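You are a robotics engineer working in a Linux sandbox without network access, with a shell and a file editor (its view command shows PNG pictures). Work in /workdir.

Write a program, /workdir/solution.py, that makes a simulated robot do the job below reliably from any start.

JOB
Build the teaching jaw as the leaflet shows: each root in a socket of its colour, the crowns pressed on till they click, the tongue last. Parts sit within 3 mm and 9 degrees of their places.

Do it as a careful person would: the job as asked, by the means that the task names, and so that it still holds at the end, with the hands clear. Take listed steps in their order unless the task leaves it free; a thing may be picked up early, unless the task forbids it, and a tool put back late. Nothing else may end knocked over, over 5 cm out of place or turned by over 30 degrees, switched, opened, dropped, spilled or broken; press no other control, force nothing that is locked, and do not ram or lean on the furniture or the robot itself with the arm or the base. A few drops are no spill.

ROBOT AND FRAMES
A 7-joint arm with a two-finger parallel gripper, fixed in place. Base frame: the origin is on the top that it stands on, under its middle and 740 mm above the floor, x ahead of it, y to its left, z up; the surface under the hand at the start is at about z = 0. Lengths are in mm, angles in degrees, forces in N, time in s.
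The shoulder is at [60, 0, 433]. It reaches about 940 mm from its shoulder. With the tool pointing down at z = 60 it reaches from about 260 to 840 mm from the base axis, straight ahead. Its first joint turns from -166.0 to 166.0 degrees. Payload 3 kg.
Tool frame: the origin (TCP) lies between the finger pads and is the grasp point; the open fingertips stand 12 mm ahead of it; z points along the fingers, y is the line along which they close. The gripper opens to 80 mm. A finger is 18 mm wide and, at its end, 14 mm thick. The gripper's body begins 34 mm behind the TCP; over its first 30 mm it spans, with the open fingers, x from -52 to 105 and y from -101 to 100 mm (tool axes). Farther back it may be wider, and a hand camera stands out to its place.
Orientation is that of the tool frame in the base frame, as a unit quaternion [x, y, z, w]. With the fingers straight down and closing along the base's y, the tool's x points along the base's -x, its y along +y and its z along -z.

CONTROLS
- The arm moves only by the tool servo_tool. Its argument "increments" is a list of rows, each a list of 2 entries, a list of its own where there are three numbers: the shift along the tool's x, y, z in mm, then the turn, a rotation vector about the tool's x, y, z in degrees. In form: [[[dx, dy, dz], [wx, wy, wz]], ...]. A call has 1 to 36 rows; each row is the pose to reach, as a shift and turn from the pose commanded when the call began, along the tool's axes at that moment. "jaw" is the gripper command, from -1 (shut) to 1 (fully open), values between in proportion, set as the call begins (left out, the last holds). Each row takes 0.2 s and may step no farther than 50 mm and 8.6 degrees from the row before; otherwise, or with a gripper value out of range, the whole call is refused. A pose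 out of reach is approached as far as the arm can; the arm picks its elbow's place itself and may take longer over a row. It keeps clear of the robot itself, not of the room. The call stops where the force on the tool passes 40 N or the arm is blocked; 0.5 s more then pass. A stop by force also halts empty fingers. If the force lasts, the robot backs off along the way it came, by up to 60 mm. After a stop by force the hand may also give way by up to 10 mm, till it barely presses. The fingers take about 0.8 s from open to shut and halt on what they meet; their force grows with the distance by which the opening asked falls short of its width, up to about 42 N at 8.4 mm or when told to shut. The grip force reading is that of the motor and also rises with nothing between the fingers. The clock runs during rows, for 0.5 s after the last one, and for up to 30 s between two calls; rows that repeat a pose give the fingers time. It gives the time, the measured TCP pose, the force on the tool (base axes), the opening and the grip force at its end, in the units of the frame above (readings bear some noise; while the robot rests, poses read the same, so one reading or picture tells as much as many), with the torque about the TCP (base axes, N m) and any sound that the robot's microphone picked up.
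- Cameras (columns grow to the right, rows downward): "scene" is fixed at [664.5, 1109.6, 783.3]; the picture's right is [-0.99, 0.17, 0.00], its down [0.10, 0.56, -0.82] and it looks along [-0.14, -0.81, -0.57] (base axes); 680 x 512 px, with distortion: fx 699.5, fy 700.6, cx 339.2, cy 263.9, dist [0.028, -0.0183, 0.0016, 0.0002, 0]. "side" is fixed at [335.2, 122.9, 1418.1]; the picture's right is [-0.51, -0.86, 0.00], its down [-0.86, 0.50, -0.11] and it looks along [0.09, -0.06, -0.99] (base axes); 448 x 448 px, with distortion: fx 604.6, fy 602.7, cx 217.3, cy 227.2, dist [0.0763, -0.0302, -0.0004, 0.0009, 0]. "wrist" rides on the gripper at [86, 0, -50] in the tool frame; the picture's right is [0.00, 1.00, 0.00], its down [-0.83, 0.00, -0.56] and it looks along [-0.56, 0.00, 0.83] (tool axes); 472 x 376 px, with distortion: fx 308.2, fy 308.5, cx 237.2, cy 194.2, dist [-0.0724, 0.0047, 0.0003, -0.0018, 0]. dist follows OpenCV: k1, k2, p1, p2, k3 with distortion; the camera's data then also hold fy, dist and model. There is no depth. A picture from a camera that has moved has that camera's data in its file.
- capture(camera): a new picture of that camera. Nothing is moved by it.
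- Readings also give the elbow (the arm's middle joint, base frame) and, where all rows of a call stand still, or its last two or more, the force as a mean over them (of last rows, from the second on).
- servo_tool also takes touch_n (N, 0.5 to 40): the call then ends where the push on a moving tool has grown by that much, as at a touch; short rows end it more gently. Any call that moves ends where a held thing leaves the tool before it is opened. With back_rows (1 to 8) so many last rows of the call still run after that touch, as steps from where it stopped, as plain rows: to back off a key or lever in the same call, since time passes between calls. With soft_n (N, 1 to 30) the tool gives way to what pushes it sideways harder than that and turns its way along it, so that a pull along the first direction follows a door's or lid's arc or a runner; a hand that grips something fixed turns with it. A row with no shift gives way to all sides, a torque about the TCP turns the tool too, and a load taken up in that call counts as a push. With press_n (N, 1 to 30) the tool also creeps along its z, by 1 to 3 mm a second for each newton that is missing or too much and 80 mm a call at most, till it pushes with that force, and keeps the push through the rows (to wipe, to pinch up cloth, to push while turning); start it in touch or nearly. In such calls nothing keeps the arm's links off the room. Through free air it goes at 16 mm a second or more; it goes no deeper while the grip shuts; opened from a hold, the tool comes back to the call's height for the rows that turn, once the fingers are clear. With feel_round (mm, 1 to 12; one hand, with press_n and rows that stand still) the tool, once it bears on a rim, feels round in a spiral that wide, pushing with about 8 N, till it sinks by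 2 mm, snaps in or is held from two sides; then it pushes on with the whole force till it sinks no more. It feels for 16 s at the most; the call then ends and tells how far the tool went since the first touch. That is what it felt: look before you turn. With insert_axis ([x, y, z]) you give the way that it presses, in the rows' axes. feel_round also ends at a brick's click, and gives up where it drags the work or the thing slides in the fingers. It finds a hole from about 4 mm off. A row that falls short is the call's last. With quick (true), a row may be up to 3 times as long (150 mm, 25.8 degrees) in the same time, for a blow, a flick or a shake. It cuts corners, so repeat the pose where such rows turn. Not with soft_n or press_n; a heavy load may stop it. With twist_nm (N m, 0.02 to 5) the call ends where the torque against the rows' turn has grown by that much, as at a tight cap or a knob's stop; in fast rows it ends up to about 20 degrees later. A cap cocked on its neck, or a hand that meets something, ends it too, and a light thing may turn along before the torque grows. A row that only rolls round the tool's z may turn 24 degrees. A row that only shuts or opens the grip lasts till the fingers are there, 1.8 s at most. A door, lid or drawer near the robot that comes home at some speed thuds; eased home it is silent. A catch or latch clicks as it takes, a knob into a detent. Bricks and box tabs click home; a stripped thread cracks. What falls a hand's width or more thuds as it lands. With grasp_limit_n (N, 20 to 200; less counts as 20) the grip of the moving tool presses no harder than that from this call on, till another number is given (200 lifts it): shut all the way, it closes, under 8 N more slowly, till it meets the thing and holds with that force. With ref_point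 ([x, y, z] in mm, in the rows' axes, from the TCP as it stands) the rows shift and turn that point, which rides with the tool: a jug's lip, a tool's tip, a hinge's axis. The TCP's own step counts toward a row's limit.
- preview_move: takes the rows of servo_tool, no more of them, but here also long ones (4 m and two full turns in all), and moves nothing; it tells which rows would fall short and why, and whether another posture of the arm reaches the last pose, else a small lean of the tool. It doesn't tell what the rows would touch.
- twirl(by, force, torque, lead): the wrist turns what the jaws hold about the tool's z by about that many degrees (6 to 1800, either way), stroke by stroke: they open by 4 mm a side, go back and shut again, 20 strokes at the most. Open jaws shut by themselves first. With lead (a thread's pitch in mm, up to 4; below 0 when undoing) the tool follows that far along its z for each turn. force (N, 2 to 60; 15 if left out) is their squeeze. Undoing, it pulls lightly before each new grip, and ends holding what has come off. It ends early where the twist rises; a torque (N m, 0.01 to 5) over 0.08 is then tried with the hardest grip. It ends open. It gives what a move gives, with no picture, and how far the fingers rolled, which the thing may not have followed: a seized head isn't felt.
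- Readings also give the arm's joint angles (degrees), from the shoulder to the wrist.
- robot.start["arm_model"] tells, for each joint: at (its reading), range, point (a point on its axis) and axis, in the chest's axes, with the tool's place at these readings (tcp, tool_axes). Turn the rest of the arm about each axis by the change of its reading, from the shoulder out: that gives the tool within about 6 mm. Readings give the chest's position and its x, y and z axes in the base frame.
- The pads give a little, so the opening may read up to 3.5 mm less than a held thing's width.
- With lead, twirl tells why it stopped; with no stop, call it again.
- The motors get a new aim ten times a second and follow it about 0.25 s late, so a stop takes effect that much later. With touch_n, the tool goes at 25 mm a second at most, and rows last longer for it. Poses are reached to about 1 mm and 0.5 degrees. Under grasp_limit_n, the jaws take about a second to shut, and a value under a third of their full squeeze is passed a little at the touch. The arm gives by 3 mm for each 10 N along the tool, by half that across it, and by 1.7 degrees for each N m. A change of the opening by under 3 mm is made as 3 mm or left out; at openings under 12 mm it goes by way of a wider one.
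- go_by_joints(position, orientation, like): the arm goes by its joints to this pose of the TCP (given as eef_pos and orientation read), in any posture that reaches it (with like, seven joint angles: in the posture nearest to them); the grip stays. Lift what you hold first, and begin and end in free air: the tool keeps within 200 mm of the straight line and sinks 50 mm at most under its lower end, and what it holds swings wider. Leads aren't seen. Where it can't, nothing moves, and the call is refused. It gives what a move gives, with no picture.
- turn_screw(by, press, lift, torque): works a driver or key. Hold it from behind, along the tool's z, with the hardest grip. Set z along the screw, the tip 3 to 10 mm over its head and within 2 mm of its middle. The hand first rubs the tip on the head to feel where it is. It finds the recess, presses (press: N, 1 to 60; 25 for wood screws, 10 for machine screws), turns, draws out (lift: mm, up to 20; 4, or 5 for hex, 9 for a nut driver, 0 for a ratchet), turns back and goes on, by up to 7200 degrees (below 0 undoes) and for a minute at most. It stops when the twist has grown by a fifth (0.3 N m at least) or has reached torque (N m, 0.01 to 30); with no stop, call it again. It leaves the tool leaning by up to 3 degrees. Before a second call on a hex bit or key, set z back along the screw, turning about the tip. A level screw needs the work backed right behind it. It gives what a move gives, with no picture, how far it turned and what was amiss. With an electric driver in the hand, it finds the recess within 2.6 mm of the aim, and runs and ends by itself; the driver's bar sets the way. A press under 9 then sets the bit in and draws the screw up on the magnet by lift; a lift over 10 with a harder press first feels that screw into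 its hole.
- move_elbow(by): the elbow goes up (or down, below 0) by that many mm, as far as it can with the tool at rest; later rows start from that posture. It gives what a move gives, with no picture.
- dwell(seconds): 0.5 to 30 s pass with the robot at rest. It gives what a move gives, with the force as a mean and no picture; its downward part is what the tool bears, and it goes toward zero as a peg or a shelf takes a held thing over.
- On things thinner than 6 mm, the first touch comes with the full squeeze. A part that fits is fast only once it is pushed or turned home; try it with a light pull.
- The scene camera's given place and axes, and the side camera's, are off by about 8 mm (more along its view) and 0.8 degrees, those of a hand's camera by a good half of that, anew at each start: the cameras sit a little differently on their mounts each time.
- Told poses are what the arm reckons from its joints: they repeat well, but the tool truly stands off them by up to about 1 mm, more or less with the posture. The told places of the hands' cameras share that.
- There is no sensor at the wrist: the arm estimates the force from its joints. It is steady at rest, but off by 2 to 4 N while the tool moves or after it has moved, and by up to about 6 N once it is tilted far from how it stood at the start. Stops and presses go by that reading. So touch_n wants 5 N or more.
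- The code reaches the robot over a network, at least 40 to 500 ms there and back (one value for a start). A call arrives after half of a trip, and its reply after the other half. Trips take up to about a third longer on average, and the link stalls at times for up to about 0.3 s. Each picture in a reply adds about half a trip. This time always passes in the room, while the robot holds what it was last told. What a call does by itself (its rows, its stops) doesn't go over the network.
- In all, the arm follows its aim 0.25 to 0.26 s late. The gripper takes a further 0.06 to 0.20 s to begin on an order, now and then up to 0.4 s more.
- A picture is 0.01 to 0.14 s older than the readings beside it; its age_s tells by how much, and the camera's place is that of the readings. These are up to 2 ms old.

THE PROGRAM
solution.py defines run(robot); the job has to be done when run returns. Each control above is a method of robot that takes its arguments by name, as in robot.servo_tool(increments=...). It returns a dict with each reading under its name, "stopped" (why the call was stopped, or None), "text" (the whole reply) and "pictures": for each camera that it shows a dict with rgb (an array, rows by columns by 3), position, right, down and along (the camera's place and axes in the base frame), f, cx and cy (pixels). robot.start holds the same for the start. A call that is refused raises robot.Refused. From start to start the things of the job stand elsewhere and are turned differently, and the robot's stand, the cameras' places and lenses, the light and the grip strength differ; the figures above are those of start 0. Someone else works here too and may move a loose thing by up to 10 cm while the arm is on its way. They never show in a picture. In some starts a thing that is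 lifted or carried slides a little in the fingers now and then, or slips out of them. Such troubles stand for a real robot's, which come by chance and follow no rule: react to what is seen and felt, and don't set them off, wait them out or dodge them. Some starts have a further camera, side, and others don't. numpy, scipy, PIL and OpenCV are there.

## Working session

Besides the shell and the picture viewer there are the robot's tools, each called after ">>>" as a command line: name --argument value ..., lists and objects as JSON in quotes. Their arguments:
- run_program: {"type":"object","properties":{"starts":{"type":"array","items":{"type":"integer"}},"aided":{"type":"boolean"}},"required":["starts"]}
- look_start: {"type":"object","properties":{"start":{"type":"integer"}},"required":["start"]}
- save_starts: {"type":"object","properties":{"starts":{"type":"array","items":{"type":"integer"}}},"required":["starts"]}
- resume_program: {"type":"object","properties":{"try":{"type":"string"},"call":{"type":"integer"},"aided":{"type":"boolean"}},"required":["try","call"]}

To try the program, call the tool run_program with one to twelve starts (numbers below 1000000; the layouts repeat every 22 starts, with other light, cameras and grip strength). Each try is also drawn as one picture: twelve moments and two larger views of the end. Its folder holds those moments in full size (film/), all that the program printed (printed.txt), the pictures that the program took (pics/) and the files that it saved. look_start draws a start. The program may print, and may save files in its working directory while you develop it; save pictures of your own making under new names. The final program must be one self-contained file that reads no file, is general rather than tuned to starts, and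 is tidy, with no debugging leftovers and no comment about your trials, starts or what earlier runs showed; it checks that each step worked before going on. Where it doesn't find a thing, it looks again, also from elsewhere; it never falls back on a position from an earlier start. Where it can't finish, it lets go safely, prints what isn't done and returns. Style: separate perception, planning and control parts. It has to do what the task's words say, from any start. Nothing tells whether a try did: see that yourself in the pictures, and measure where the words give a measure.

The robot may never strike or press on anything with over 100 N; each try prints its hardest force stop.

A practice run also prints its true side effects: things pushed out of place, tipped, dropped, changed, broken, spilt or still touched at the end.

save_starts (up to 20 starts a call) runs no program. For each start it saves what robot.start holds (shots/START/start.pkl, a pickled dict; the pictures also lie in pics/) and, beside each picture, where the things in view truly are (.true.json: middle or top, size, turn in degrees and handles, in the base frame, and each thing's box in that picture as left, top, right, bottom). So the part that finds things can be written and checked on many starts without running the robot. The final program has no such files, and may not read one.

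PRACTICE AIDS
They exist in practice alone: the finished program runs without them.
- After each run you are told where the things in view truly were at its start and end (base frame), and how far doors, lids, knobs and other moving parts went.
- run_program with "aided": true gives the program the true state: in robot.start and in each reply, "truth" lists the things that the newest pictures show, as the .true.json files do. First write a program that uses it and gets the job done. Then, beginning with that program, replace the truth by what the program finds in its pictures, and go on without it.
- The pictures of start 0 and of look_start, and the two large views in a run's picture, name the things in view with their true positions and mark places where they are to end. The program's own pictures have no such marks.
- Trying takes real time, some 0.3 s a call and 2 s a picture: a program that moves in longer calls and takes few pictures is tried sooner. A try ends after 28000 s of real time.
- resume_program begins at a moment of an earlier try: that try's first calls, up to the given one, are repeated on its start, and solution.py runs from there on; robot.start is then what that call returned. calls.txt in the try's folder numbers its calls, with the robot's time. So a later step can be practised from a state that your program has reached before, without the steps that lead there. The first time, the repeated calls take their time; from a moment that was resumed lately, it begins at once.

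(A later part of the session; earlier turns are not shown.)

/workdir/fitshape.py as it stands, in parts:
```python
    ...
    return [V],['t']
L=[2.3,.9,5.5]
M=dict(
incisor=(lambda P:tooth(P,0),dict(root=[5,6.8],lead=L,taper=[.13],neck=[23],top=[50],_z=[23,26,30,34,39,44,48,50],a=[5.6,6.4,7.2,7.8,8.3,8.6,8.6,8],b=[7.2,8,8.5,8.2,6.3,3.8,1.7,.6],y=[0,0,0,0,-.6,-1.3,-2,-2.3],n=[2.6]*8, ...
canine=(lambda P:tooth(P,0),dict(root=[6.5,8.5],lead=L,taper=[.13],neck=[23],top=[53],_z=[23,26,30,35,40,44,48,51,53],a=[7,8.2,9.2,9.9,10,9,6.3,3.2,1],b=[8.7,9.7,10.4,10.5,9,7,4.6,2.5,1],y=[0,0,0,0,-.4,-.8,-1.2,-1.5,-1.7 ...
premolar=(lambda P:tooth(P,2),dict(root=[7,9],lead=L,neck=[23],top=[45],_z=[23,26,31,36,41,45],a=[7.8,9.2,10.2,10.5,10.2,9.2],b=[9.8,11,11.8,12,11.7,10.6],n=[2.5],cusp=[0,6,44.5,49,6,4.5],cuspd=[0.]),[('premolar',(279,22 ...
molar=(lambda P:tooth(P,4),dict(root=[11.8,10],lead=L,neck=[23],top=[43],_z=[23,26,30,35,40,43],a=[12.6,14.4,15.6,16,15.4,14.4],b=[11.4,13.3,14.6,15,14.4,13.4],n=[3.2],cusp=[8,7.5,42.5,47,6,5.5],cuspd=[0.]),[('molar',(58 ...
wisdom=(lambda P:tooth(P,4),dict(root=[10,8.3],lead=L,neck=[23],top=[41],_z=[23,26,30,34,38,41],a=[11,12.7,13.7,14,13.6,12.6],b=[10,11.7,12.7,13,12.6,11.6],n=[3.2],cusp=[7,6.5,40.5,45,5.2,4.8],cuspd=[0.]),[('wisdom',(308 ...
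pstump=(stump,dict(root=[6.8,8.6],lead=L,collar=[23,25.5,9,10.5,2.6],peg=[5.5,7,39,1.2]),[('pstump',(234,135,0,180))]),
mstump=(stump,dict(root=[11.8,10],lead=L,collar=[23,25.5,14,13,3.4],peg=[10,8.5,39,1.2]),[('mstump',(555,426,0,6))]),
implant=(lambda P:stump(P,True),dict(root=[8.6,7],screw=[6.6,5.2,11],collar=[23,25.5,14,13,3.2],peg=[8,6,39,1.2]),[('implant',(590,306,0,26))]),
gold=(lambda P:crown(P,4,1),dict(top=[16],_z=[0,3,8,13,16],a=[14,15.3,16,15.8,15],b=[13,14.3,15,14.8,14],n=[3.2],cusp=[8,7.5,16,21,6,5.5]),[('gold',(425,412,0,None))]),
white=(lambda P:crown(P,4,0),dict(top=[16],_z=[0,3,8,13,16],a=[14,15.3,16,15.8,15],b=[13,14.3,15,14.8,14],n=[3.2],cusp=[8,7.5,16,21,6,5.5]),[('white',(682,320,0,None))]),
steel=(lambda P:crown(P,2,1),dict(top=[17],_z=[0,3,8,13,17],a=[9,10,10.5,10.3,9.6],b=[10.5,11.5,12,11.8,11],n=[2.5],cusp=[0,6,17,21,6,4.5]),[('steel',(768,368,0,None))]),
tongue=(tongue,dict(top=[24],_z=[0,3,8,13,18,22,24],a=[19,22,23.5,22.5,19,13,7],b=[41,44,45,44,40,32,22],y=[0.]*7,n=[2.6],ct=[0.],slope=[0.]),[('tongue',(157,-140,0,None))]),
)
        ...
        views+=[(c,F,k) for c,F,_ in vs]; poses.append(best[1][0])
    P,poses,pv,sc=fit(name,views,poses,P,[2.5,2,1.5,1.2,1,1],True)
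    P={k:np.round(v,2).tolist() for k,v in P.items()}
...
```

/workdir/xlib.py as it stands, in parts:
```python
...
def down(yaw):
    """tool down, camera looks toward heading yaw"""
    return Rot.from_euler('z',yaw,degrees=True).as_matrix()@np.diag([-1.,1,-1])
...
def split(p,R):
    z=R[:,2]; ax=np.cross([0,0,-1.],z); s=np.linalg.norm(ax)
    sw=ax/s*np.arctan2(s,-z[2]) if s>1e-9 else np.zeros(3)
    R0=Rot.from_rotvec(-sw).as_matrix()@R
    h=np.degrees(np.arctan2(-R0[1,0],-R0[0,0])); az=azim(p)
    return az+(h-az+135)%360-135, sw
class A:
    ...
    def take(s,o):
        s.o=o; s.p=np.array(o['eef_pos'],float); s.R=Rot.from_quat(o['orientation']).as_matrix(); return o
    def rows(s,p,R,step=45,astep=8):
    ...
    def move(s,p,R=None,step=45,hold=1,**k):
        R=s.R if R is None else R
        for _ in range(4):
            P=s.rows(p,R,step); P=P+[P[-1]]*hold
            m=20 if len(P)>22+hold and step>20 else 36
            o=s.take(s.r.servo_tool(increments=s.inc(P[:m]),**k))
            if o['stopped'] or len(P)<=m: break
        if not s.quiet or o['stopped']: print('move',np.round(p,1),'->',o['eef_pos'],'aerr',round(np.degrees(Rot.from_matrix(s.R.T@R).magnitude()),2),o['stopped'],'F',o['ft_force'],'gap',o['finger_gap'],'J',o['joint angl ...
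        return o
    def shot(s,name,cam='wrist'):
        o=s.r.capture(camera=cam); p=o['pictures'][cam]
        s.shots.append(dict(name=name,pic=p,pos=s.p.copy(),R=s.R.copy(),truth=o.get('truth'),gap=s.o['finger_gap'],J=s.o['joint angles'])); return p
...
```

```bash
cd /workdir; export OMP_NUM_THREADS=1 OPENBLAS_NUM_THREADS=1; python3 - <<'E'
s=open('fitshape.py').read()
s=s.replace('(425,412,0,None)','(417.2,397.1,0,None)').replace('(682,320,0,None)','(671.6,309.5,0,None)').replace('(768,368,0,None)','(760.4,361,0,None)').replace('(157,-140,0,None)','(152,-163,0,None)')
s=s.replace("neck=[23]","neck=[25]").replace("_z=[23,26,","_z=[25,27.5,").replace("collar=[23,25.5","collar=[25,27").replace("L=[2.3,.9,5.5]","L=[2.3,1.1,6.5]").replace("screw=[6.6,5.2,11]","screw=[6.6,5.2,13]")
s=s.replace("top=[16],_z=[0,3,8,13,16],a=[14,15.3,16,15.8,15],b=[13,14.3,15,14.8,14],n=[3.2],cusp=[8,7.5,16,21,6,5.5]","top=[15],_z=[0,3,7,11,15],a=[14,15.3,15.9,15.8,15.2],b=[13,14.3,14.9,14.8,14.2],n=[3.1],cusp=[7.8,7.5,15.5,19.5,6.5,6]")
s=s.replace("top=[17],_z=[0,3,8,13,17]","top=[16],_z=[0,3,8,13,16]").replace("cusp=[0,6,17,21,6,4.5]","cusp=[0,7,16,20,6.5,5]")
s=s.replace("(663,98,0,-106)","(663.5,96,0,-106)")
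s=s.replace("[2.5,2,1.5,1.2,1,1]","[3,2.5,2,2,1.5,1.2,1,1]")
open('fitshape.py','w').write(s)
E
(python3 fitshape.py incisor canine premolar molar wisdom pstump > /tmp/a.txt 2>&1 & python3 fitshape.py mstump implant gold white steel tongue > /tmp/b.txt 2>&1; wait); cat /tmp/a.txt /tmp/b.txt | grep pv; python3 -c "
import cv2,numpy as np
cv2.imwrite('v/b.png',np.vstack([cv2.imread(f'v/sh_{n}.png') for n in 'gold white steel tongue'.split()]))"
```

```text
incisor 0.612 [[313.8, -40.2, 0.0, 93.8], [250.0, -202.7, 0.0, -35.7], [361.1, -337.8, 0.0, 36.4]] {'root': [4.69, 6.11], 'lead': [1.89, 0.86, 7.7], 'taper': [0.14], 'neck': [24.84], 'top': [49.68], '_z': [25.0, 27.5, 30.0, 34.0, 39.0, 44.0, 48.0, 50.0], 'a': [5.91, 6.63, 7.19, 7.72, 8.28, 8.54, 8.32, 7.62], 'b': [7.43, 8.46, 8.57, 8.43, 6.77, 4.27, 1.91, 0.9], 'y': [0.0, 0.04, -0.0, 0.11, -0.56, -1.34, -1.93, -1.77], 'n': [2.39, 2.37, 2.33, 2.47, 2.6, 2.67, 2.54, 2.47], 'ct': [-0.01]} pv 0.21
canine 0.654 [[476.1, 341.0, 0.0, -19.8]] {'root': [5.93, 7.75], 'lead': [2.48, 1.07, 7.37], 'taper': [0.13], 'neck': [24.58], 'top': [52.43], '_z': [25.0, 27.5, 30.0, 35.0, 40.0, 44.0, 48.0, 51.0, 53.0], 'a': [7.31, 8.0, 8.61, 9.66, 10.12, 9.3, 6.63, 3.08, 0.49], 'b': [9.32, 10.25, 10.54, 10.32, 8.88, 6.89, 4.48, 2.49, 1.04], 'y': [0.03, 0.04, 0.06, 0.13, -0.27, -0.8, -1.29, -1.64, -1.87], 'n': [2.41, 2.49, 2.4, 2.42, 2.47, 2.56, 2.51, 2.49, 2.47], 'ct': [-0.0]} pv 0.2
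premolar 0.66 [[279.3, 223.3, 0.0, 127.8], [663.8, 97.3, 0.0, 73.7]] {'root': [7.06, 8.45], 'lead': [2.53, 1.59, 6.84], 'neck': [24.41], 'top': [44.09], '_z': [25.0, 27.5, 31.0, 36.0, 41.0, 45.0], 'a': [9.15, 9.96, 10.4, 10.59, 10.43, 9.62], 'b': [10.54, 11.41, 11.89, 12.08, 11.85, 11.79], 'n': [2.43], 'cusp': [-0.0, 7.23, 44.35, 48.02, 7.94, 5.4], 'cuspd': [0.03]} pv 0.15
molar 0.379 [[587.6, 139.1, 4.0, 223.3]] {'root': [11.58, 9.75], 'lead': [-11.96, -8.88, 12.86], 'neck': [24.99], 'top': [43.36], '_z': [25.0, 27.5, 30.0, 35.0, 40.0, 43.0], 'a': [12.31, 14.74, 15.34, 15.75, 15.51, 15.03], 'b': [11.45, 13.82, 14.37, 14.75, 14.53, 14.13], 'n': [3.1], 'cusp': [7.53, 6.91, 44.3, 47.79, 6.82, 6.92], 'cuspd': [-0.08]} pv 0.57
wisdom 0.658 [[308.5, 269.9, 0.0, 110.8]] {'root': [9.56, 8.05], 'lead': [3.17, 1.45, 6.98], 'neck': [24.51], 'top': [40.04], '_z': [25.0, 27.5, 30.0, 34.0, 38.0, 41.0], 'a': [12.24, 13.39, 13.83, 13.92, 13.71, 13.38], 'b': [11.4, 12.46, 12.89, 13.01, 12.77, 12.44], 'n': [3.04], 'cusp': [6.54, 6.41, 41.14, 44.19, 6.11, 5.87], 'cuspd': [0.01]} pv 0.29
pstump 0.621 [[235.1, 134.2, 0.0, 180.2]] {'root': [6.59, 8.11], 'lead': [2.69, 0.69, 10.46], 'collar': [25.38, 27.04, 9.19, 10.51, 2.43], 'peg': [5.64, 6.88, 39.09, 1.3]} pv 0.09
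mstump 0.695 [[555.3, 425.8, 0.0, 185.3]] {'root': [11.41, 9.8], 'lead': [3.45, 1.46, 7.07], 'collar': [24.55, 26.88, 13.78, 12.93, 2.98], 'peg': [9.9, 8.95, 37.9, 1.03]} pv 0.19
implant 0.588 [[589.8, 306.2, 0.0, 26.3]] {'root': [8.4, 6.36], 'screw': [6.69, 5.24, 16.94], 'collar': [26.86, 27.03, 13.84, 12.86, 2.96], 'peg': [7.73, 6.25, 38.16, 0.92]} pv 0.22
gold 0.585 [[417.4, 397.4, 0.0, -0.1]] {'top': [14.41], '_z': [0, 3, 7, 11, 15], 'a': [13.53, 14.79, 15.19, 15.31, 15.16], 'b': [12.65, 13.81, 14.25, 14.13, 14.18], 'n': [2.95], 'cusp': [7.4, 6.94, 14.99, 18.12, 7.02, 7.04]} pv 0.19
white 0.674 [[671.8, 309.7, 0.0, 73.8]] {'top': [14.08], '_z': [0, 3, 7, 11, 15], 'a': [14.16, 15.34, 15.85, 15.55, 15.23], 'b': [13.2, 14.4, 14.77, 14.55, 14.27], 'n': [3.08], 'cusp': [7.03, 6.97, 15.08, 18.23, 7.5, 7.26]} pv 0.19
steel 0.45 [[760.5, 361.0, 0.0, 127.4]] {'top': [15.76], '_z': [0, 3, 8, 13, 16], 'a': [9.09, 6.58, 9.44, 9.72, 9.85], 'b': [10.52, 6.0, 11.82, 10.5, 11.12], 'n': [2.5], 'cusp': [0.0, 6.57, 16.59, 20.01, 7.27, 5.66]} pv 0.31
tongue 0.356 [[155.2, -166.3, 0.0, 57.4]] {'top': [26.85], '_z': [0, 3, 8, 13, 18, 22, 24], 'a': [18.88, 22.29, 24.41, 22.49, 18.45, 12.38, 6.48], 'b': [42.83, 46.83, 48.24, 48.08, 42.98, 33.61, 22.09], 'y': [-1.26, -0.02, 1.36, 0.84, 0.62, 0.32, 0.09], 'n': [2.29], 'ct': [0.01], 'slope': [0.11]} pv 0.39
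```

View /workdir/v/b.png

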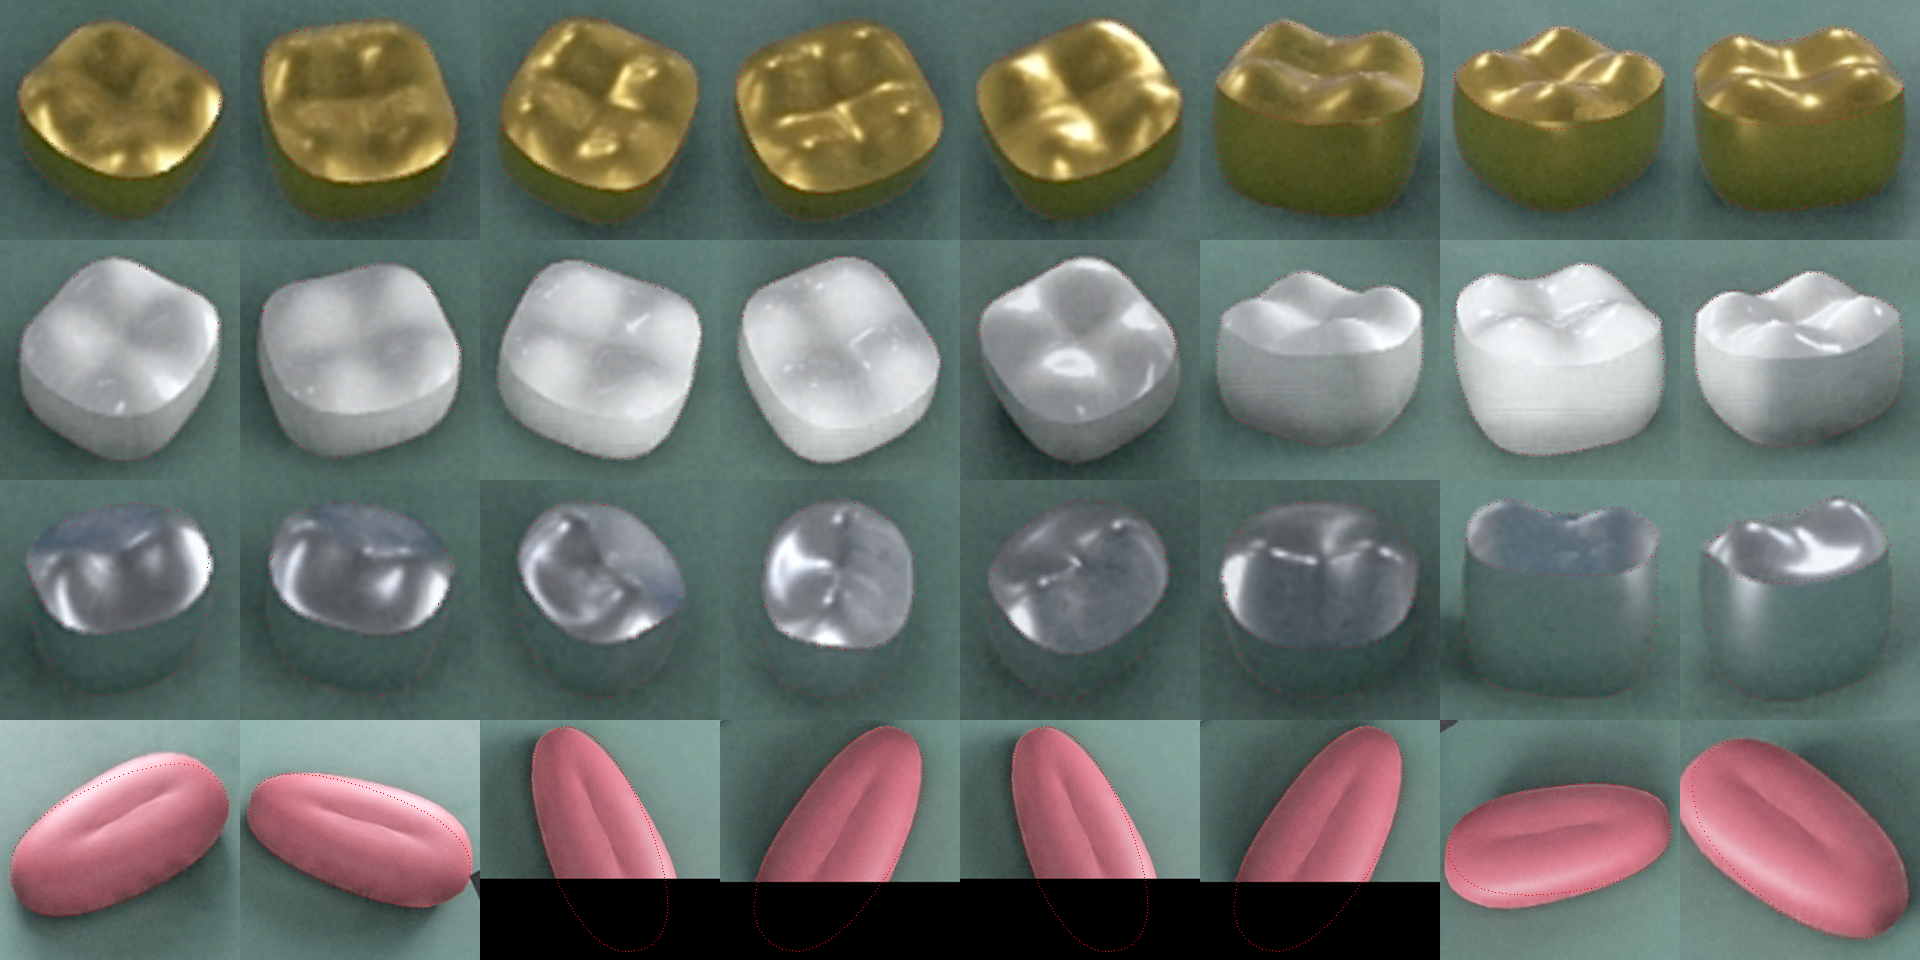

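```bash
cd /workdir
cat > exp.py <<'E'
JP=np.array([425.77,57.65]); JY=-134.56
SK=[(-92.4,54.6,-80.2),(-86.2,23.2,-77.7),(-78,-9.7,-73.2),(-68.8,-36.5,-66.8),(-58.5,-57.3,-59),(-44.8,-75.05,-43.6),(-27.8,-86.3,-24.1),(-9.5,-91.25,-7.55)]
SK+=[(-x,y,-t) for x,y,t in SK[::-1]]
def sock(i):
    x,y,t=SK[i]; return JP+Rot.from_euler('z',JY,degrees=True).apply([x,y,0])[:2],JY+t
def show(a,tag):
    o=a.o; print(tag,o['eef_pos'],'F',o['ft_force'],'T',o['ft_torque'],'gap',o['finger_gap'],o['grasp_force'],o['stopped'],{k:v for k,v in o.items() if k not in ('stopped','text','clock','eef_pos','orientation','ft_force','ft_torque','finger_gap','grasp_force','joint angles','elbow',"joints allow a turn about the tool's z of",'chest position','chest axes','truth','pictures')},'t',o['clock'])
def exact(a,p,R,**k):
    a.move(p,R,hold=2,**k); e=[np.round(a.p-p,1).tolist()]
    for i in range(3):
        if np.linalg.norm(a.p-p)<.3: break
        a.move(p,R,hold=1); e.append(np.round(a.p-p,1).tolist())
    print('  exact',e,round(np.degrees(Rot.from_matrix(a.R.T@R).magnitude()),2))
def grip(a,w,**k): a.take(a.r.servo_tool(increments=[[[0,0,0],[0,0,0]]]*4,jaw=w/40-1,**k)); show(a,'grip')
def tr(a,name,xy):
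    L=[t for t in a.o['truth'] if t['name']=='model '+name]
    if L: print('  truth',min(L,key=lambda t:np.hypot(*(np.array(t['centre'][:2])-xy))))
def pick(a,xy,h,z,w,name):
    a.move([*a.p[:2],140]); a.move([*xy,140],down(h),jaw=(w+16)/40-1); exact(a,[*xy,z],down(h)); a.shot(name+'_pre')
    grip(a,0); a.shot(name+'_grip'); a.move([*xy,120],hold=2); show(a,'lift'); a.shot(name+'_hand')
def put(a,xy,h,z,w,name,drop=24,touch=8):
    a.move([*xy,130],down(h)); exact(a,[*xy,z+drop+4],down(h)); a.shot(name+'_over')
    a.move([*xy,z-4],down(h),step=4,touch_n=touch); show(a,'in (want %.1f)'%z); a.shot(name+'_in')
    if touch>8:
        a.take(a.r.servo_tool(increments=[[[0,0,0],[0,0,0]]]*8,press_n=28)); show(a,'press')
    grip(a,w+8); a.move([*a.p[:2],110],step=15,hold=2); a.shot(name+'_done'); tr(a,name,xy); print('  want',np.round(xy,1),h)
E
cat xlib.py exp.py > solution.py; cat >> solution.py <<'E'
def main(a):
    a.quiet=True
    p,y=sock(8); pick(a,(313.8,-40.2),93.8,37.5,17,'incisor'); put(a,p,y+360,37.5+18.2,17,'incisor') if False else put(a,p,y,37.5+18.2,17,'incisor')
    p,y=sock(5); pick(a,(476.1,341),-19.8+180,37.5,21,'canine'); put(a,p,y+180,37.5+18.2,21,'canine')
    p,y=sock(3); pick(a,(279.3,223.3),127.8,38,24,'premolar'); put(a,p,y,38+18.2,24,'premolar')
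    p,y=sock(2); pick(a,(555.3,425.8),5.3,40.5,18,'molar stump'); put(a,p,y,40.5+18.2,18,'molar stump')
    pick(a,(417.4,397.4),0,14.5,30,'gold'); put(a,p,y,14.5+45.2,30,'gold',14,20)
    p,y=sock(14); pick(a,(589.8,306.2),26.3,40.5,13,'implant'); put(a,p,y+180,40.5+18.2,13,'implant')
    pick(a,(671.8,309.7),73.8,14.5,30,'white'); put(a,p,y+180,14.5+45.2,30,'white',14,20)
    p,y=sock(12); pick(a,(235.1,134.2),0,40.5,14,'premolar stump'); put(a,p,y,40.5+18.2,14,'premolar stump')
    pick(a,(760.5,361),127.4-180,14.5,24,'steel'); put(a,p,y,14.5+45.2,24,'steel',14,20)
    a.move([420,60,200],down(0),jaw=1); a.shot('end')
E
```

```text
(no output)
```

>>> run_program --starts '[0]' --aided true

```text
start 0: the program ran to its end; ended at 290 s after 199 calls; force stops 0; side effects: none; picture: runs/008_start0/film.png
truly, at the start (base frame, mm): teaching jaw middle [424.0, 60.0, 22.0], turned -134.0 degrees; model incisor middle [314.0, -40.0, 25.0], turned 94.0 degrees; model incisor middle [360.0, -338.0, 25.0], turned 36.0 degrees; model canine middle [476.0, 341.0, 27.0], turned -19.0 degrees; model premolar middle [663.0, 98.0, 25.0], turned -106.0 degrees; model premolar middle [279.0, 224.0, 25.0], turned 128.0 degrees; model molar stump middle [555.0, 426.0, 20.0], turned 6.0 degrees; model molar middle [398.0, -149.0, 24.0], turned 131.0 degrees; model wisdom tooth middle [308.0, 270.0, 23.0], turned -69.0 degrees; model incisor middle [249.0, -204.0, 25.0], turned -38.0 degrees; model incisor middle [257.0, -112.0, 29.0], turned 135.0 degrees; model canine middle [332.0, -110.0, 31.0], turned -135.0 degrees; model premolar middle [770.0, 141.0, 25.0], turned -143.0 degrees; model premolar stump middle [234.0, 135.0, 20.0], turned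 -180.0 degrees; model molar middle [588.0, 139.0, 28.0], turned 43.0 degrees; model implant middle [590.0, 306.0, 20.0], turned 26.0 degrees
truly, at the end (base frame, mm): teaching jaw middle [424.0, 60.0, 22.0], turned -134.0 degrees; model incisor middle [353.0, 115.0, 43.0], turned -128.0 degrees; model incisor middle [360.0, -338.0, 25.0], turned 36.0 degrees; model canine middle [404.0, 143.0, 45.0], turned -178.0 degrees; model premolar middle [663.0, 98.0, 25.0], turned -106.0 degrees; model premolar middle [448.0, 133.0, 43.0], turned 158.0 degrees; model molar stump middle [474.0, 121.0, 38.0], turned 152.0 degrees; model molar middle [398.0, -149.0, 24.0], turned 131.0 degrees; model wisdom tooth middle [308.0, 270.0, 23.0], turned -69.0 degrees; model incisor middle [249.0, -204.0, 25.0], turned -38.0 degrees; model incisor middle [257.0, -112.0, 29.0], turned 135.0 degrees; model canine middle [332.0, -110.0, 31.0], turned -135.0 degrees; model premolar middle [770.0, 141.0, 25.0], turned -143.0 degrees; model premolar stump middle [234.0, 135.0, 20.0], turned -180.0 degrees; model molar middle [588.0, 139.0, 28.0], turned 43.0 degrees; model implant middle [382.0, -20.0, 38.0], turned 123.0 degrees
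 asked; the commanded pose now lies on the row's line, as far along as the tool got {'heard': 'snap', 'stopped in row 7': "the force on the tool changed by as much as was asked; the commanded pose now lies on the row's line, as far along as the tool got"} t 216.4
press [381.6, -20.6, 60.4] F [-2.2, -3.2, 29.4] T [0.22, 0.45, -0.19] gap 28.8 41.7 None {'mean force': [-1.49, -2.67, 25.29]} t 219.2
grip [381.5, -20.5, 60.6] F [0.5, -0.2, -2.3] T [0.16, 0.0, -0.11] gap 37.8 0.1 None {'mean force': [0.5, -0.31, -1.9]} t 221.7
  want [381.8 -20. ] 123.14
  exact [[0.2, 0.0, 15.4], [0.2, 0.1, 15.3], [0.2, 0.1, 15.3], [0.2, 0.1, 15.3]] 0.16
grip [235.3, 134.3, 55.7] F [0.2, -0.5, -2.2] T [0.12, -0.04, 0.11] gap 0.0 32.6 None {'mean force': [0.54, -0.61, -2.18]} t 237.3
lift [235.0, 133.6, 109.5] F [2.9, -1.4, -1.8] T [0.17, 0.3, -0.24] gap 0.0 32.0 None {'out of reach, approached as far as the arm can': "row 2 (row 2: the arm would meet the robot's body; short by 11.0 mm and 0.0 degrees)"} t 238.9
  exact [[-82.9, 71.6, 28.4], [-83.0, 71.6, 28.4], [-82.9, 71.6, 28.4], [-82.9, 71.6, 28.4]] 48.42
in (want 58.7) [268.6, 104.7, 114.3] F [-0.4, 0.9, -1.7] T [-0.01, 0.29, -0.05] gap 0.0 32.5 None {'out of reach, approached as far as the arm can': "row 2 (row 2: the arm would meet the robot's body; short by 7.0 mm and 3.0 degrees)"} t 246.4
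grip [268.6, 104.8, 114.2] F [-0.4, 0.9, -1.9] T [-0.01, 0.29, -0.05] gap 22.1 0.1 None {'mean force': [-0.38, 0.77, -1.86]} t 248.7
  truth {'name': 'model premolar stump', 'centre': [234.0, 135.0, 20.0], 'size': [18.0, 21.0, 39.0], 'yaw': -180.0, 'tilt': 0, 'foot_top_z': [0.0, 39.0]}
  want [351.5  34.2] -67.76
  exact [[-0.8, -1.3, 42.7], [-2.7, -2.0, 32.0], [-3.3, -1.8, 28.1], [-3.1, -3.9, 25.7]] 0.56
grip [757.1, 357.4, 39.6] F [1.4, 1.1, -1.9] T [-0.05, 0.25, -0.04] gap 0.0 32.5 None {'mean force': [1.55, 1.18, -1.79]} t 264.5
lift [759.6, 361.6, 120.5] F [0.4, 1.8, -2.8] T [-0.13, 0.16, -0.13] gap 0.0 32.3 None {'mean force': [0.6, 1.82, -2.61]} t 266.7
  exact [[0.2, -0.8, -0.2], [0.3, 0.4, -0.1], [-0.7, 0.2, 0.3], [0.5, -0.1, 0.4]] 0.43
in (want 59.7) [351.2, 34.1, 55.1] F [2.0, 0.4, -1.0] T [-0.04, 0.25, -0.01] gap 0.0 32.3 None {} t 278.6
press [351.2, 34.2, 55.0] F [-3.1, -1.3, 30.5] T [-0.21, 0.4, -0.01] gap 0.0 32.5 None {'mean force': [-2.48, -0.91, 25.86]} t 281.4
grip [351.1, 34.1, 55.1] F [1.0, -1.0, -1.7] T [0.1, 0.26, -0.04] gap 31.9 0.0 None {'mean force': [0.82, -0.93, -1.23]} t 284.0
  want [351.5  34.2] -67.76
```

```bash
cd /workdir; head -62 runs/008_start0/printed.txt | sed "s/the force on the tool changed by as much as was asked; the commanded pose now lies on the row's line, as far along as the tool got/TOUCH/g" | cut -c1-230; python3 -c "
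from tl import *
S=pickle.load(open('runs/008_start0/shots.pkl','rb'))
rows=[]
for n in ['incisor','premolar','molar stump','gold','implant']:
    r=[cv2.resize(s['pic']['rgb'][140:376,137:337][::-1,::-1,::-1],None,fx=1.3,fy=1.3,interpolation=cv2.INTER_CUBIC) for s in S if s['name'].rsplit('_',1)[0]==n]
    rows.append(np.hstack(r))
cv2.imwrite('v/a.png',np.vstack(rows))"
```

```text
  exact [[-0.9, 0.2, 0.0], [0.8, -0.4, -0.1], [-0.1, -0.1, 0.0]] 0.49
grip [313.7, -40.3, 37.5] F [1.3, -1.0, -1.1] T [0.03, 0.3, 0.04] gap 15.7 42.3 None {'mean force': [1.18, -1.04, -1.02]} t 11.7
lift [313.9, -39.7, 120.4] F [-1.3, 1.0, -2.8] T [0.04, -0.1, -0.14] gap 15.7 41.9 None {'mean force': [-1.6, 1.47, -2.61]} t 13.6
  exact [[0.6, -0.1, 0.1], [-0.5, 0.2, 0.1], [-0.5, 0.2, 0.1], [0.7, -0.4, -0.1]] 0.42
move [354.1 114.9  51.7] -> [352.8, 115.2, 57.7] aerr 0.14 stopped in row 8: TOUCH F [1.0, -0.6, 0.6] gap 15.4 J [-2.5, 34.0, 7.2, 147.3, -103.1, 4.1, -126.5] t 26.8
in (want 55.7) [352.8, 115.2, 57.7] F [1.0, -0.6, 0.6] T [0.09, 0.4, 0.05] gap 15.4 42.1 stopped in row 8: TOUCH {'stopped in row 8': "TOUCH"} t 26.8
grip [353.8, 115.0, 57.6] F [1.1, -0.5, -0.9] T [0.09, 0.24, -0.02] gap 25.5 0.1 None {'mean force': [1.0, -0.44, -0.85]} t 28.9
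  truth {'name': 'model incisor', 'centre': [353.0, 115.0, 43.0], 'size': [17.0, 17.0, 50.0], 'yaw': -128.0, 'tilt': 1, 'foot_top_z': [18.0, 68.0]}
  want [354.1 114.9] -127.01
  exact [[1.4, 0.4, 0.3], [-0.6, -0.6, 0.3], [0.3, 0.3, 0.2], [0.3, 0.2, 0.1]] 0.38
grip [476.3, 341.2, 37.6] F [0.9, 0.7, -2.0] T [0.02, -0.03, 0.09] gap 19.6 41.9 None {'mean force': [1.01, 0.86, -2.04]} t 43.3
lift [476.0, 341.1, 119.3] F [0.6, 0.1, -2.2] T [0.1, 0.16, -0.14] gap 19.6 42.4 None {'mean force': [0.7, -0.02, -2.08]} t 45.2
  exact [[0.1, -0.1, 0.2]] 0.26
move [403.7 142.2  51.7] -> [404.0, 142.5, 65.4] aerr 0.41 stopped in row 8: TOUCH F [0.6, 3.5, -0.9] gap 19.6 J [23.5, 31.2, 3.8, 153.0, 22.3, -5.0, 2.8] t 54.9
in (want 55.7) [404.0, 142.5, 65.4] F [0.6, 3.5, -0.9] T [0.03, 0.0, -0.04] gap 19.6 42.0 stopped in row 8: TOUCH {'stopped in row 8': "TOUCH"} t 54.9
grip [404.1, 142.1, 65.3] F [0.9, 2.0, -2.1] T [-0.07, 0.12, -0.05] gap 29.4 0.1 None {'mean force': [0.72, 2.15, -1.92]} t 57.2
  truth {'name': 'model canine', 'centre': [403.0, 143.0, 45.0], 'size': [20.0, 21.0, 53.0], 'yaw': -178.0, 'tilt': 0, 'foot_top_z': [18.0, 71.0]}
  want [403.7 142.2] 1.8400000000000034
  exact [[-0.7, -0.4, 0.1], [0.2, 0.6, 0.2], [0.0, -0.6, 0.1], [0.0, 0.5, 0.4]] 0.27
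grip [279.3, 223.7, 38.4] F [-0.7, -0.9, -1.7] T [0.11, -0.1, -0.1] gap 23.0 42.3 None {'mean force': [-0.66, -0.91, -1.56]} t 72.5
lift [280.0, 223.2, 119.8] F [0.2, 0.0, -2.7] T [0.04, 0.14, 0.05] gap 23.0 42.1 None {'mean force': [0.87, -0.26, -2.35]} t 74.5
  exact [[-0.0, -0.5, -0.1], [0.2, 0.5, 0.1], [0.2, 0.4, 0.0], [-0.0, -0.7, 0.0]] 0.35
move [448.  132.3  52.2] -> [448.1, 133.3, 56.8] aerr 0.26 stopped in row 10: TOUCH F [1.2, 0.3, 1.5] gap 23.0 J [7.1, 34.9, 3.2, 143.5, -43.0, 2.6, -106.0] t 85.2
in (want 56.2) [448.1, 133.3, 56.8] F [1.2, 0.3, 1.5] T [-0.04, 0.13, 0.1] gap 23.0 41.7 stopped in row 10: TOUCH {'stopped in row 10': "TOUCH"} t 85.2
grip [448.3, 133.1, 56.1] F [1.5, -0.1, 0.7] T [0.09, 0.23, 0.0] gap 31.9 0.1 None {'mean force': [1.45, -0.18, 0.91]} t 87.5
  truth {'name': 'model premolar', 'centre': [448.0, 133.0, 43.0], 'size': [21.0, 24.0, 49.0], 'yaw': 158.0, 'tilt': 0, 'foot_top_z': [18.0, 67.0]}
  want [448.  132.3] -201.36
  exact [[0.2, -1.2, -0.3], [-0.4, 0.3, 0.0], [0.6, 0.2, 0.1], [0.1, 0.0, 0.3]] 0.47
grip [555.2, 425.7, 40.4] F [-0.8, -0.4, -2.5] T [0.19, 0.12, 0.04] gap 17.1 41.8 None {'mean force': [-0.75, -0.44, -2.5]} t 103.7
lift [555.4, 426.7, 120.6] F [0.2, -0.1, -3.9] T [0.19, 0.13, -0.16] gap 17.1 41.9 None {'mean force': [0.18, 0.0, -3.49]} t 105.8
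  exact [[-0.3, 0.2, -0.2], [-0.3, 0.2, -0.2], [-0.3, 0.2, -0.2], [0.7, 0.1, 0.6]] 0.41
move [473.6 120.   54.7] -> [472.5, 121.3, 58.8] aerr 0.27 stopped in row 10: TOUCH F [-0.8, -0.5, 0.3] gap 17.1 J [1.4, 35.7, 6.6, 140.6, -42.9, 5.4, -102.8] t 119.2
in (want 58.7) [472.5, 121.3, 58.8] F [-0.8, -0.5, 0.3] T [0.24, 0.13, 0.24] gap 17.1 41.8 stopped in row 10: TOUCH {'stopped in row 10': "TOUCH"} t 119.2
grip [472.5, 121.3, 58.8] F [-0.6, -0.8, -0.4] T [0.23, 0.09, 0.24] gap 26.0 0.1 None {'mean force': [-0.55, -0.83, -0.3]} t 121.4
  truth {'name': 'model molar stump', 'centre': [474.0, 121.0, 38.0], 'size': [28.0, 26.0, 39.0], 'yaw': 152.0, 'tilt': 0, 'foot_top_z': [18.0, 57.0]}
  want [473.6 120. ] -207.76
  exact [[0.0, -0.3, 0.8], [-0.1, 0.3, -0.9], [-0.1, 0.2, 0.3], [-0.1, 0.2, 0.1]] 0.38
grip [417.4, 397.6, 14.7] F [4.2, -1.9, -0.5] T [0.19, 0.54, 0.05] gap 28.8 42.0 None {'mean force': [4.18, -1.9, -0.56]} t 137.5
lift [417.4, 396.7, 119.8] F [1.4, 0.0, -2.9] T [0.1, 0.22, 0.05] gap 28.8 42.1 None {'mean force': [1.11, 0.18, -2.61]} t 139.7
  exact [[0.4, 0.1, -0.5], [0.3, 0.2, 0.8], [0.2, 0.2, -0.4], [-0.3, 0.3, 0.0]] 0.42
move [473.6 120.   55.7] -> [473.8, 120.3, 69.2] aerr 0.01 stopped in row 5: TOUCH F [-1.5, 1.7, -1.2] gap 28.8 J [-3.7, 34.3, 10.8, 140.6, -47.8, 8.1, -99.5] t 152.5
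in (want 59.7) [473.8, 120.3, 69.2] F [-1.5, 1.7, -1.2] T [0.05, -0.16, -0.02] gap 28.8 41.6 stopped in row 5: TOUCH {'stopped in row 5': "TOUCH"} t 152.5
press [473.4, 120.8, 57.5] F [-7.4, 1.2, 26.1] T [-0.11, -0.05, -0.08] gap 28.6 41.7 None {'mean force': [-5.68, 1.58, 18.52], 'heard': 'snap'} t 155.3
grip [473.3, 120.9, 57.7] F [-0.5, 1.6, -1.3] T [-0.04, 0.03, 0.06] gap 38.6 0.1 None {'mean force': [-0.51, 1.47, -1.12]} t 158.0
  want [473.6 120. ] -207.76
  exact [[0.3, 0.2, 0.2], [0.3, 0.2, 0.3], [-0.8, 0.3, 0.2], [0.1, 0.1, -0.4]] 0.17
grip [590.1, 306.4, 39.7] F [1.3, -0.6, -1.2] T [0.03, 0.28, -0.04] gap 12.0 41.8 None {'mean force': [1.13, -0.52, -1.32]} t 173.7
lift [589.8, 305.5, 120.3] F [0.2, 0.5, -2.4] T [0.03, 0.04, 0.0] gap 12.0 41.8 None {'mean force': [-0.11, 0.53, -2.62]} t 175.8
  exact [[0.5, 0.9, 0.2], [0.8, -0.4, 0.3], [-0.3, -0.4, 0.1], [-0.2, 0.8, -0.1]] 0.47
move [381.8 -20.   54.7] -> [381.3, -19.8, 79.0] aerr 0.47 stopped in row 4: TOUCH F [0.5, -2.7, -1.9] gap 12.0 J [1.3, 28.7, -16.4, 156.8, -59.1, -8.8, -77.9] t 186.7
in (want 58.7) [381.3, -19.8, 79.0] F [0.5, -2.7, -1.9] T [0.35, -0.02, -0.21] gap 12.0 41.9 stopped in row 4: TOUCH {'stopped in row 4': "TOUCH"} t 186.7
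grip [381.5, -19.8, 79.2] F [0.2, -2.0, -1.8] T [0.36, 0.11, -0.13] gap 21.0 0.0 None {'mean force': [0.25, -2.19, -1.87]} t 188.8
  truth {'name': 'model implant', 'centre': [382.0, -20.0, 38.0], 'size': [28.0, 26.0, 39.0], 'yaw': 123.0, 'tilt': 0, 'foot_top_z': [18.0, 57.0]}
  want [381.8 -20. ] 123.14
  exact [[0.1, -0.7, 0.0], [0.3, 0.4, -0.1], [0.4, 0.3, 0.1], [-0.7, -0.5, 0.2]] 0.45
grip [671.0, 309.1, 14.5] F [-2.1, 0.1, -0.9] T [0.14, -0.17, 0.03] gap 28.8 42.3 None {'mean force': [-2.15, 0.03, -0.8]} t 203.1
lift [671.8, 309.7, 119.9] F [2.9, 1.1, -1.8] T [0.07, 0.32, 0.11] gap 28.8 41.9 None {'mean force': [2.52, 1.09, -1.83]} t 205.3
  exact [[0.1, -0.1, 0.6], [0.2, 0.1, -0.4], [0.1, 0.1, -0.4], [0.3, 0.0, 0.6]] 0.16
move [381.8 -20.   55.7] -> [381.2, -20.5, 60.8] aerr 0.42 stopped in row 7: TOUCH F [1.8, -0.4, 0.0] gap 28.8 J [8.1, 34.7, -22.7, 153.7, -63.7, -13.7, -71.2] t 216.4
in (want 59.7) [381.2, -20.5, 60.8] F [1.8, -0.4, 0.0] T [0.22, 0.21, -0.18] gap 28.8 41.9 stopped in row 7: TOUCH {'heard': 'snap', 'stopped in row 7': "TOUCH"} t 216.4
press [381.6, -20.6, 60.4] F [-2.2, -3.2, 29.4] T [0.22, 0.45, -0.19] gap 28.8 41.7 None {'mean force': [-1.49, -2.67, 25.29]} t 219.2
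grip [381.5, -20.5, 60.6] F [0.5, -0.2, -2.3] T [0.16, 0.0, -0.11] gap 37.8 0.1 None {'mean force': [0.5, -0.31, -1.9]} t 221.7
```

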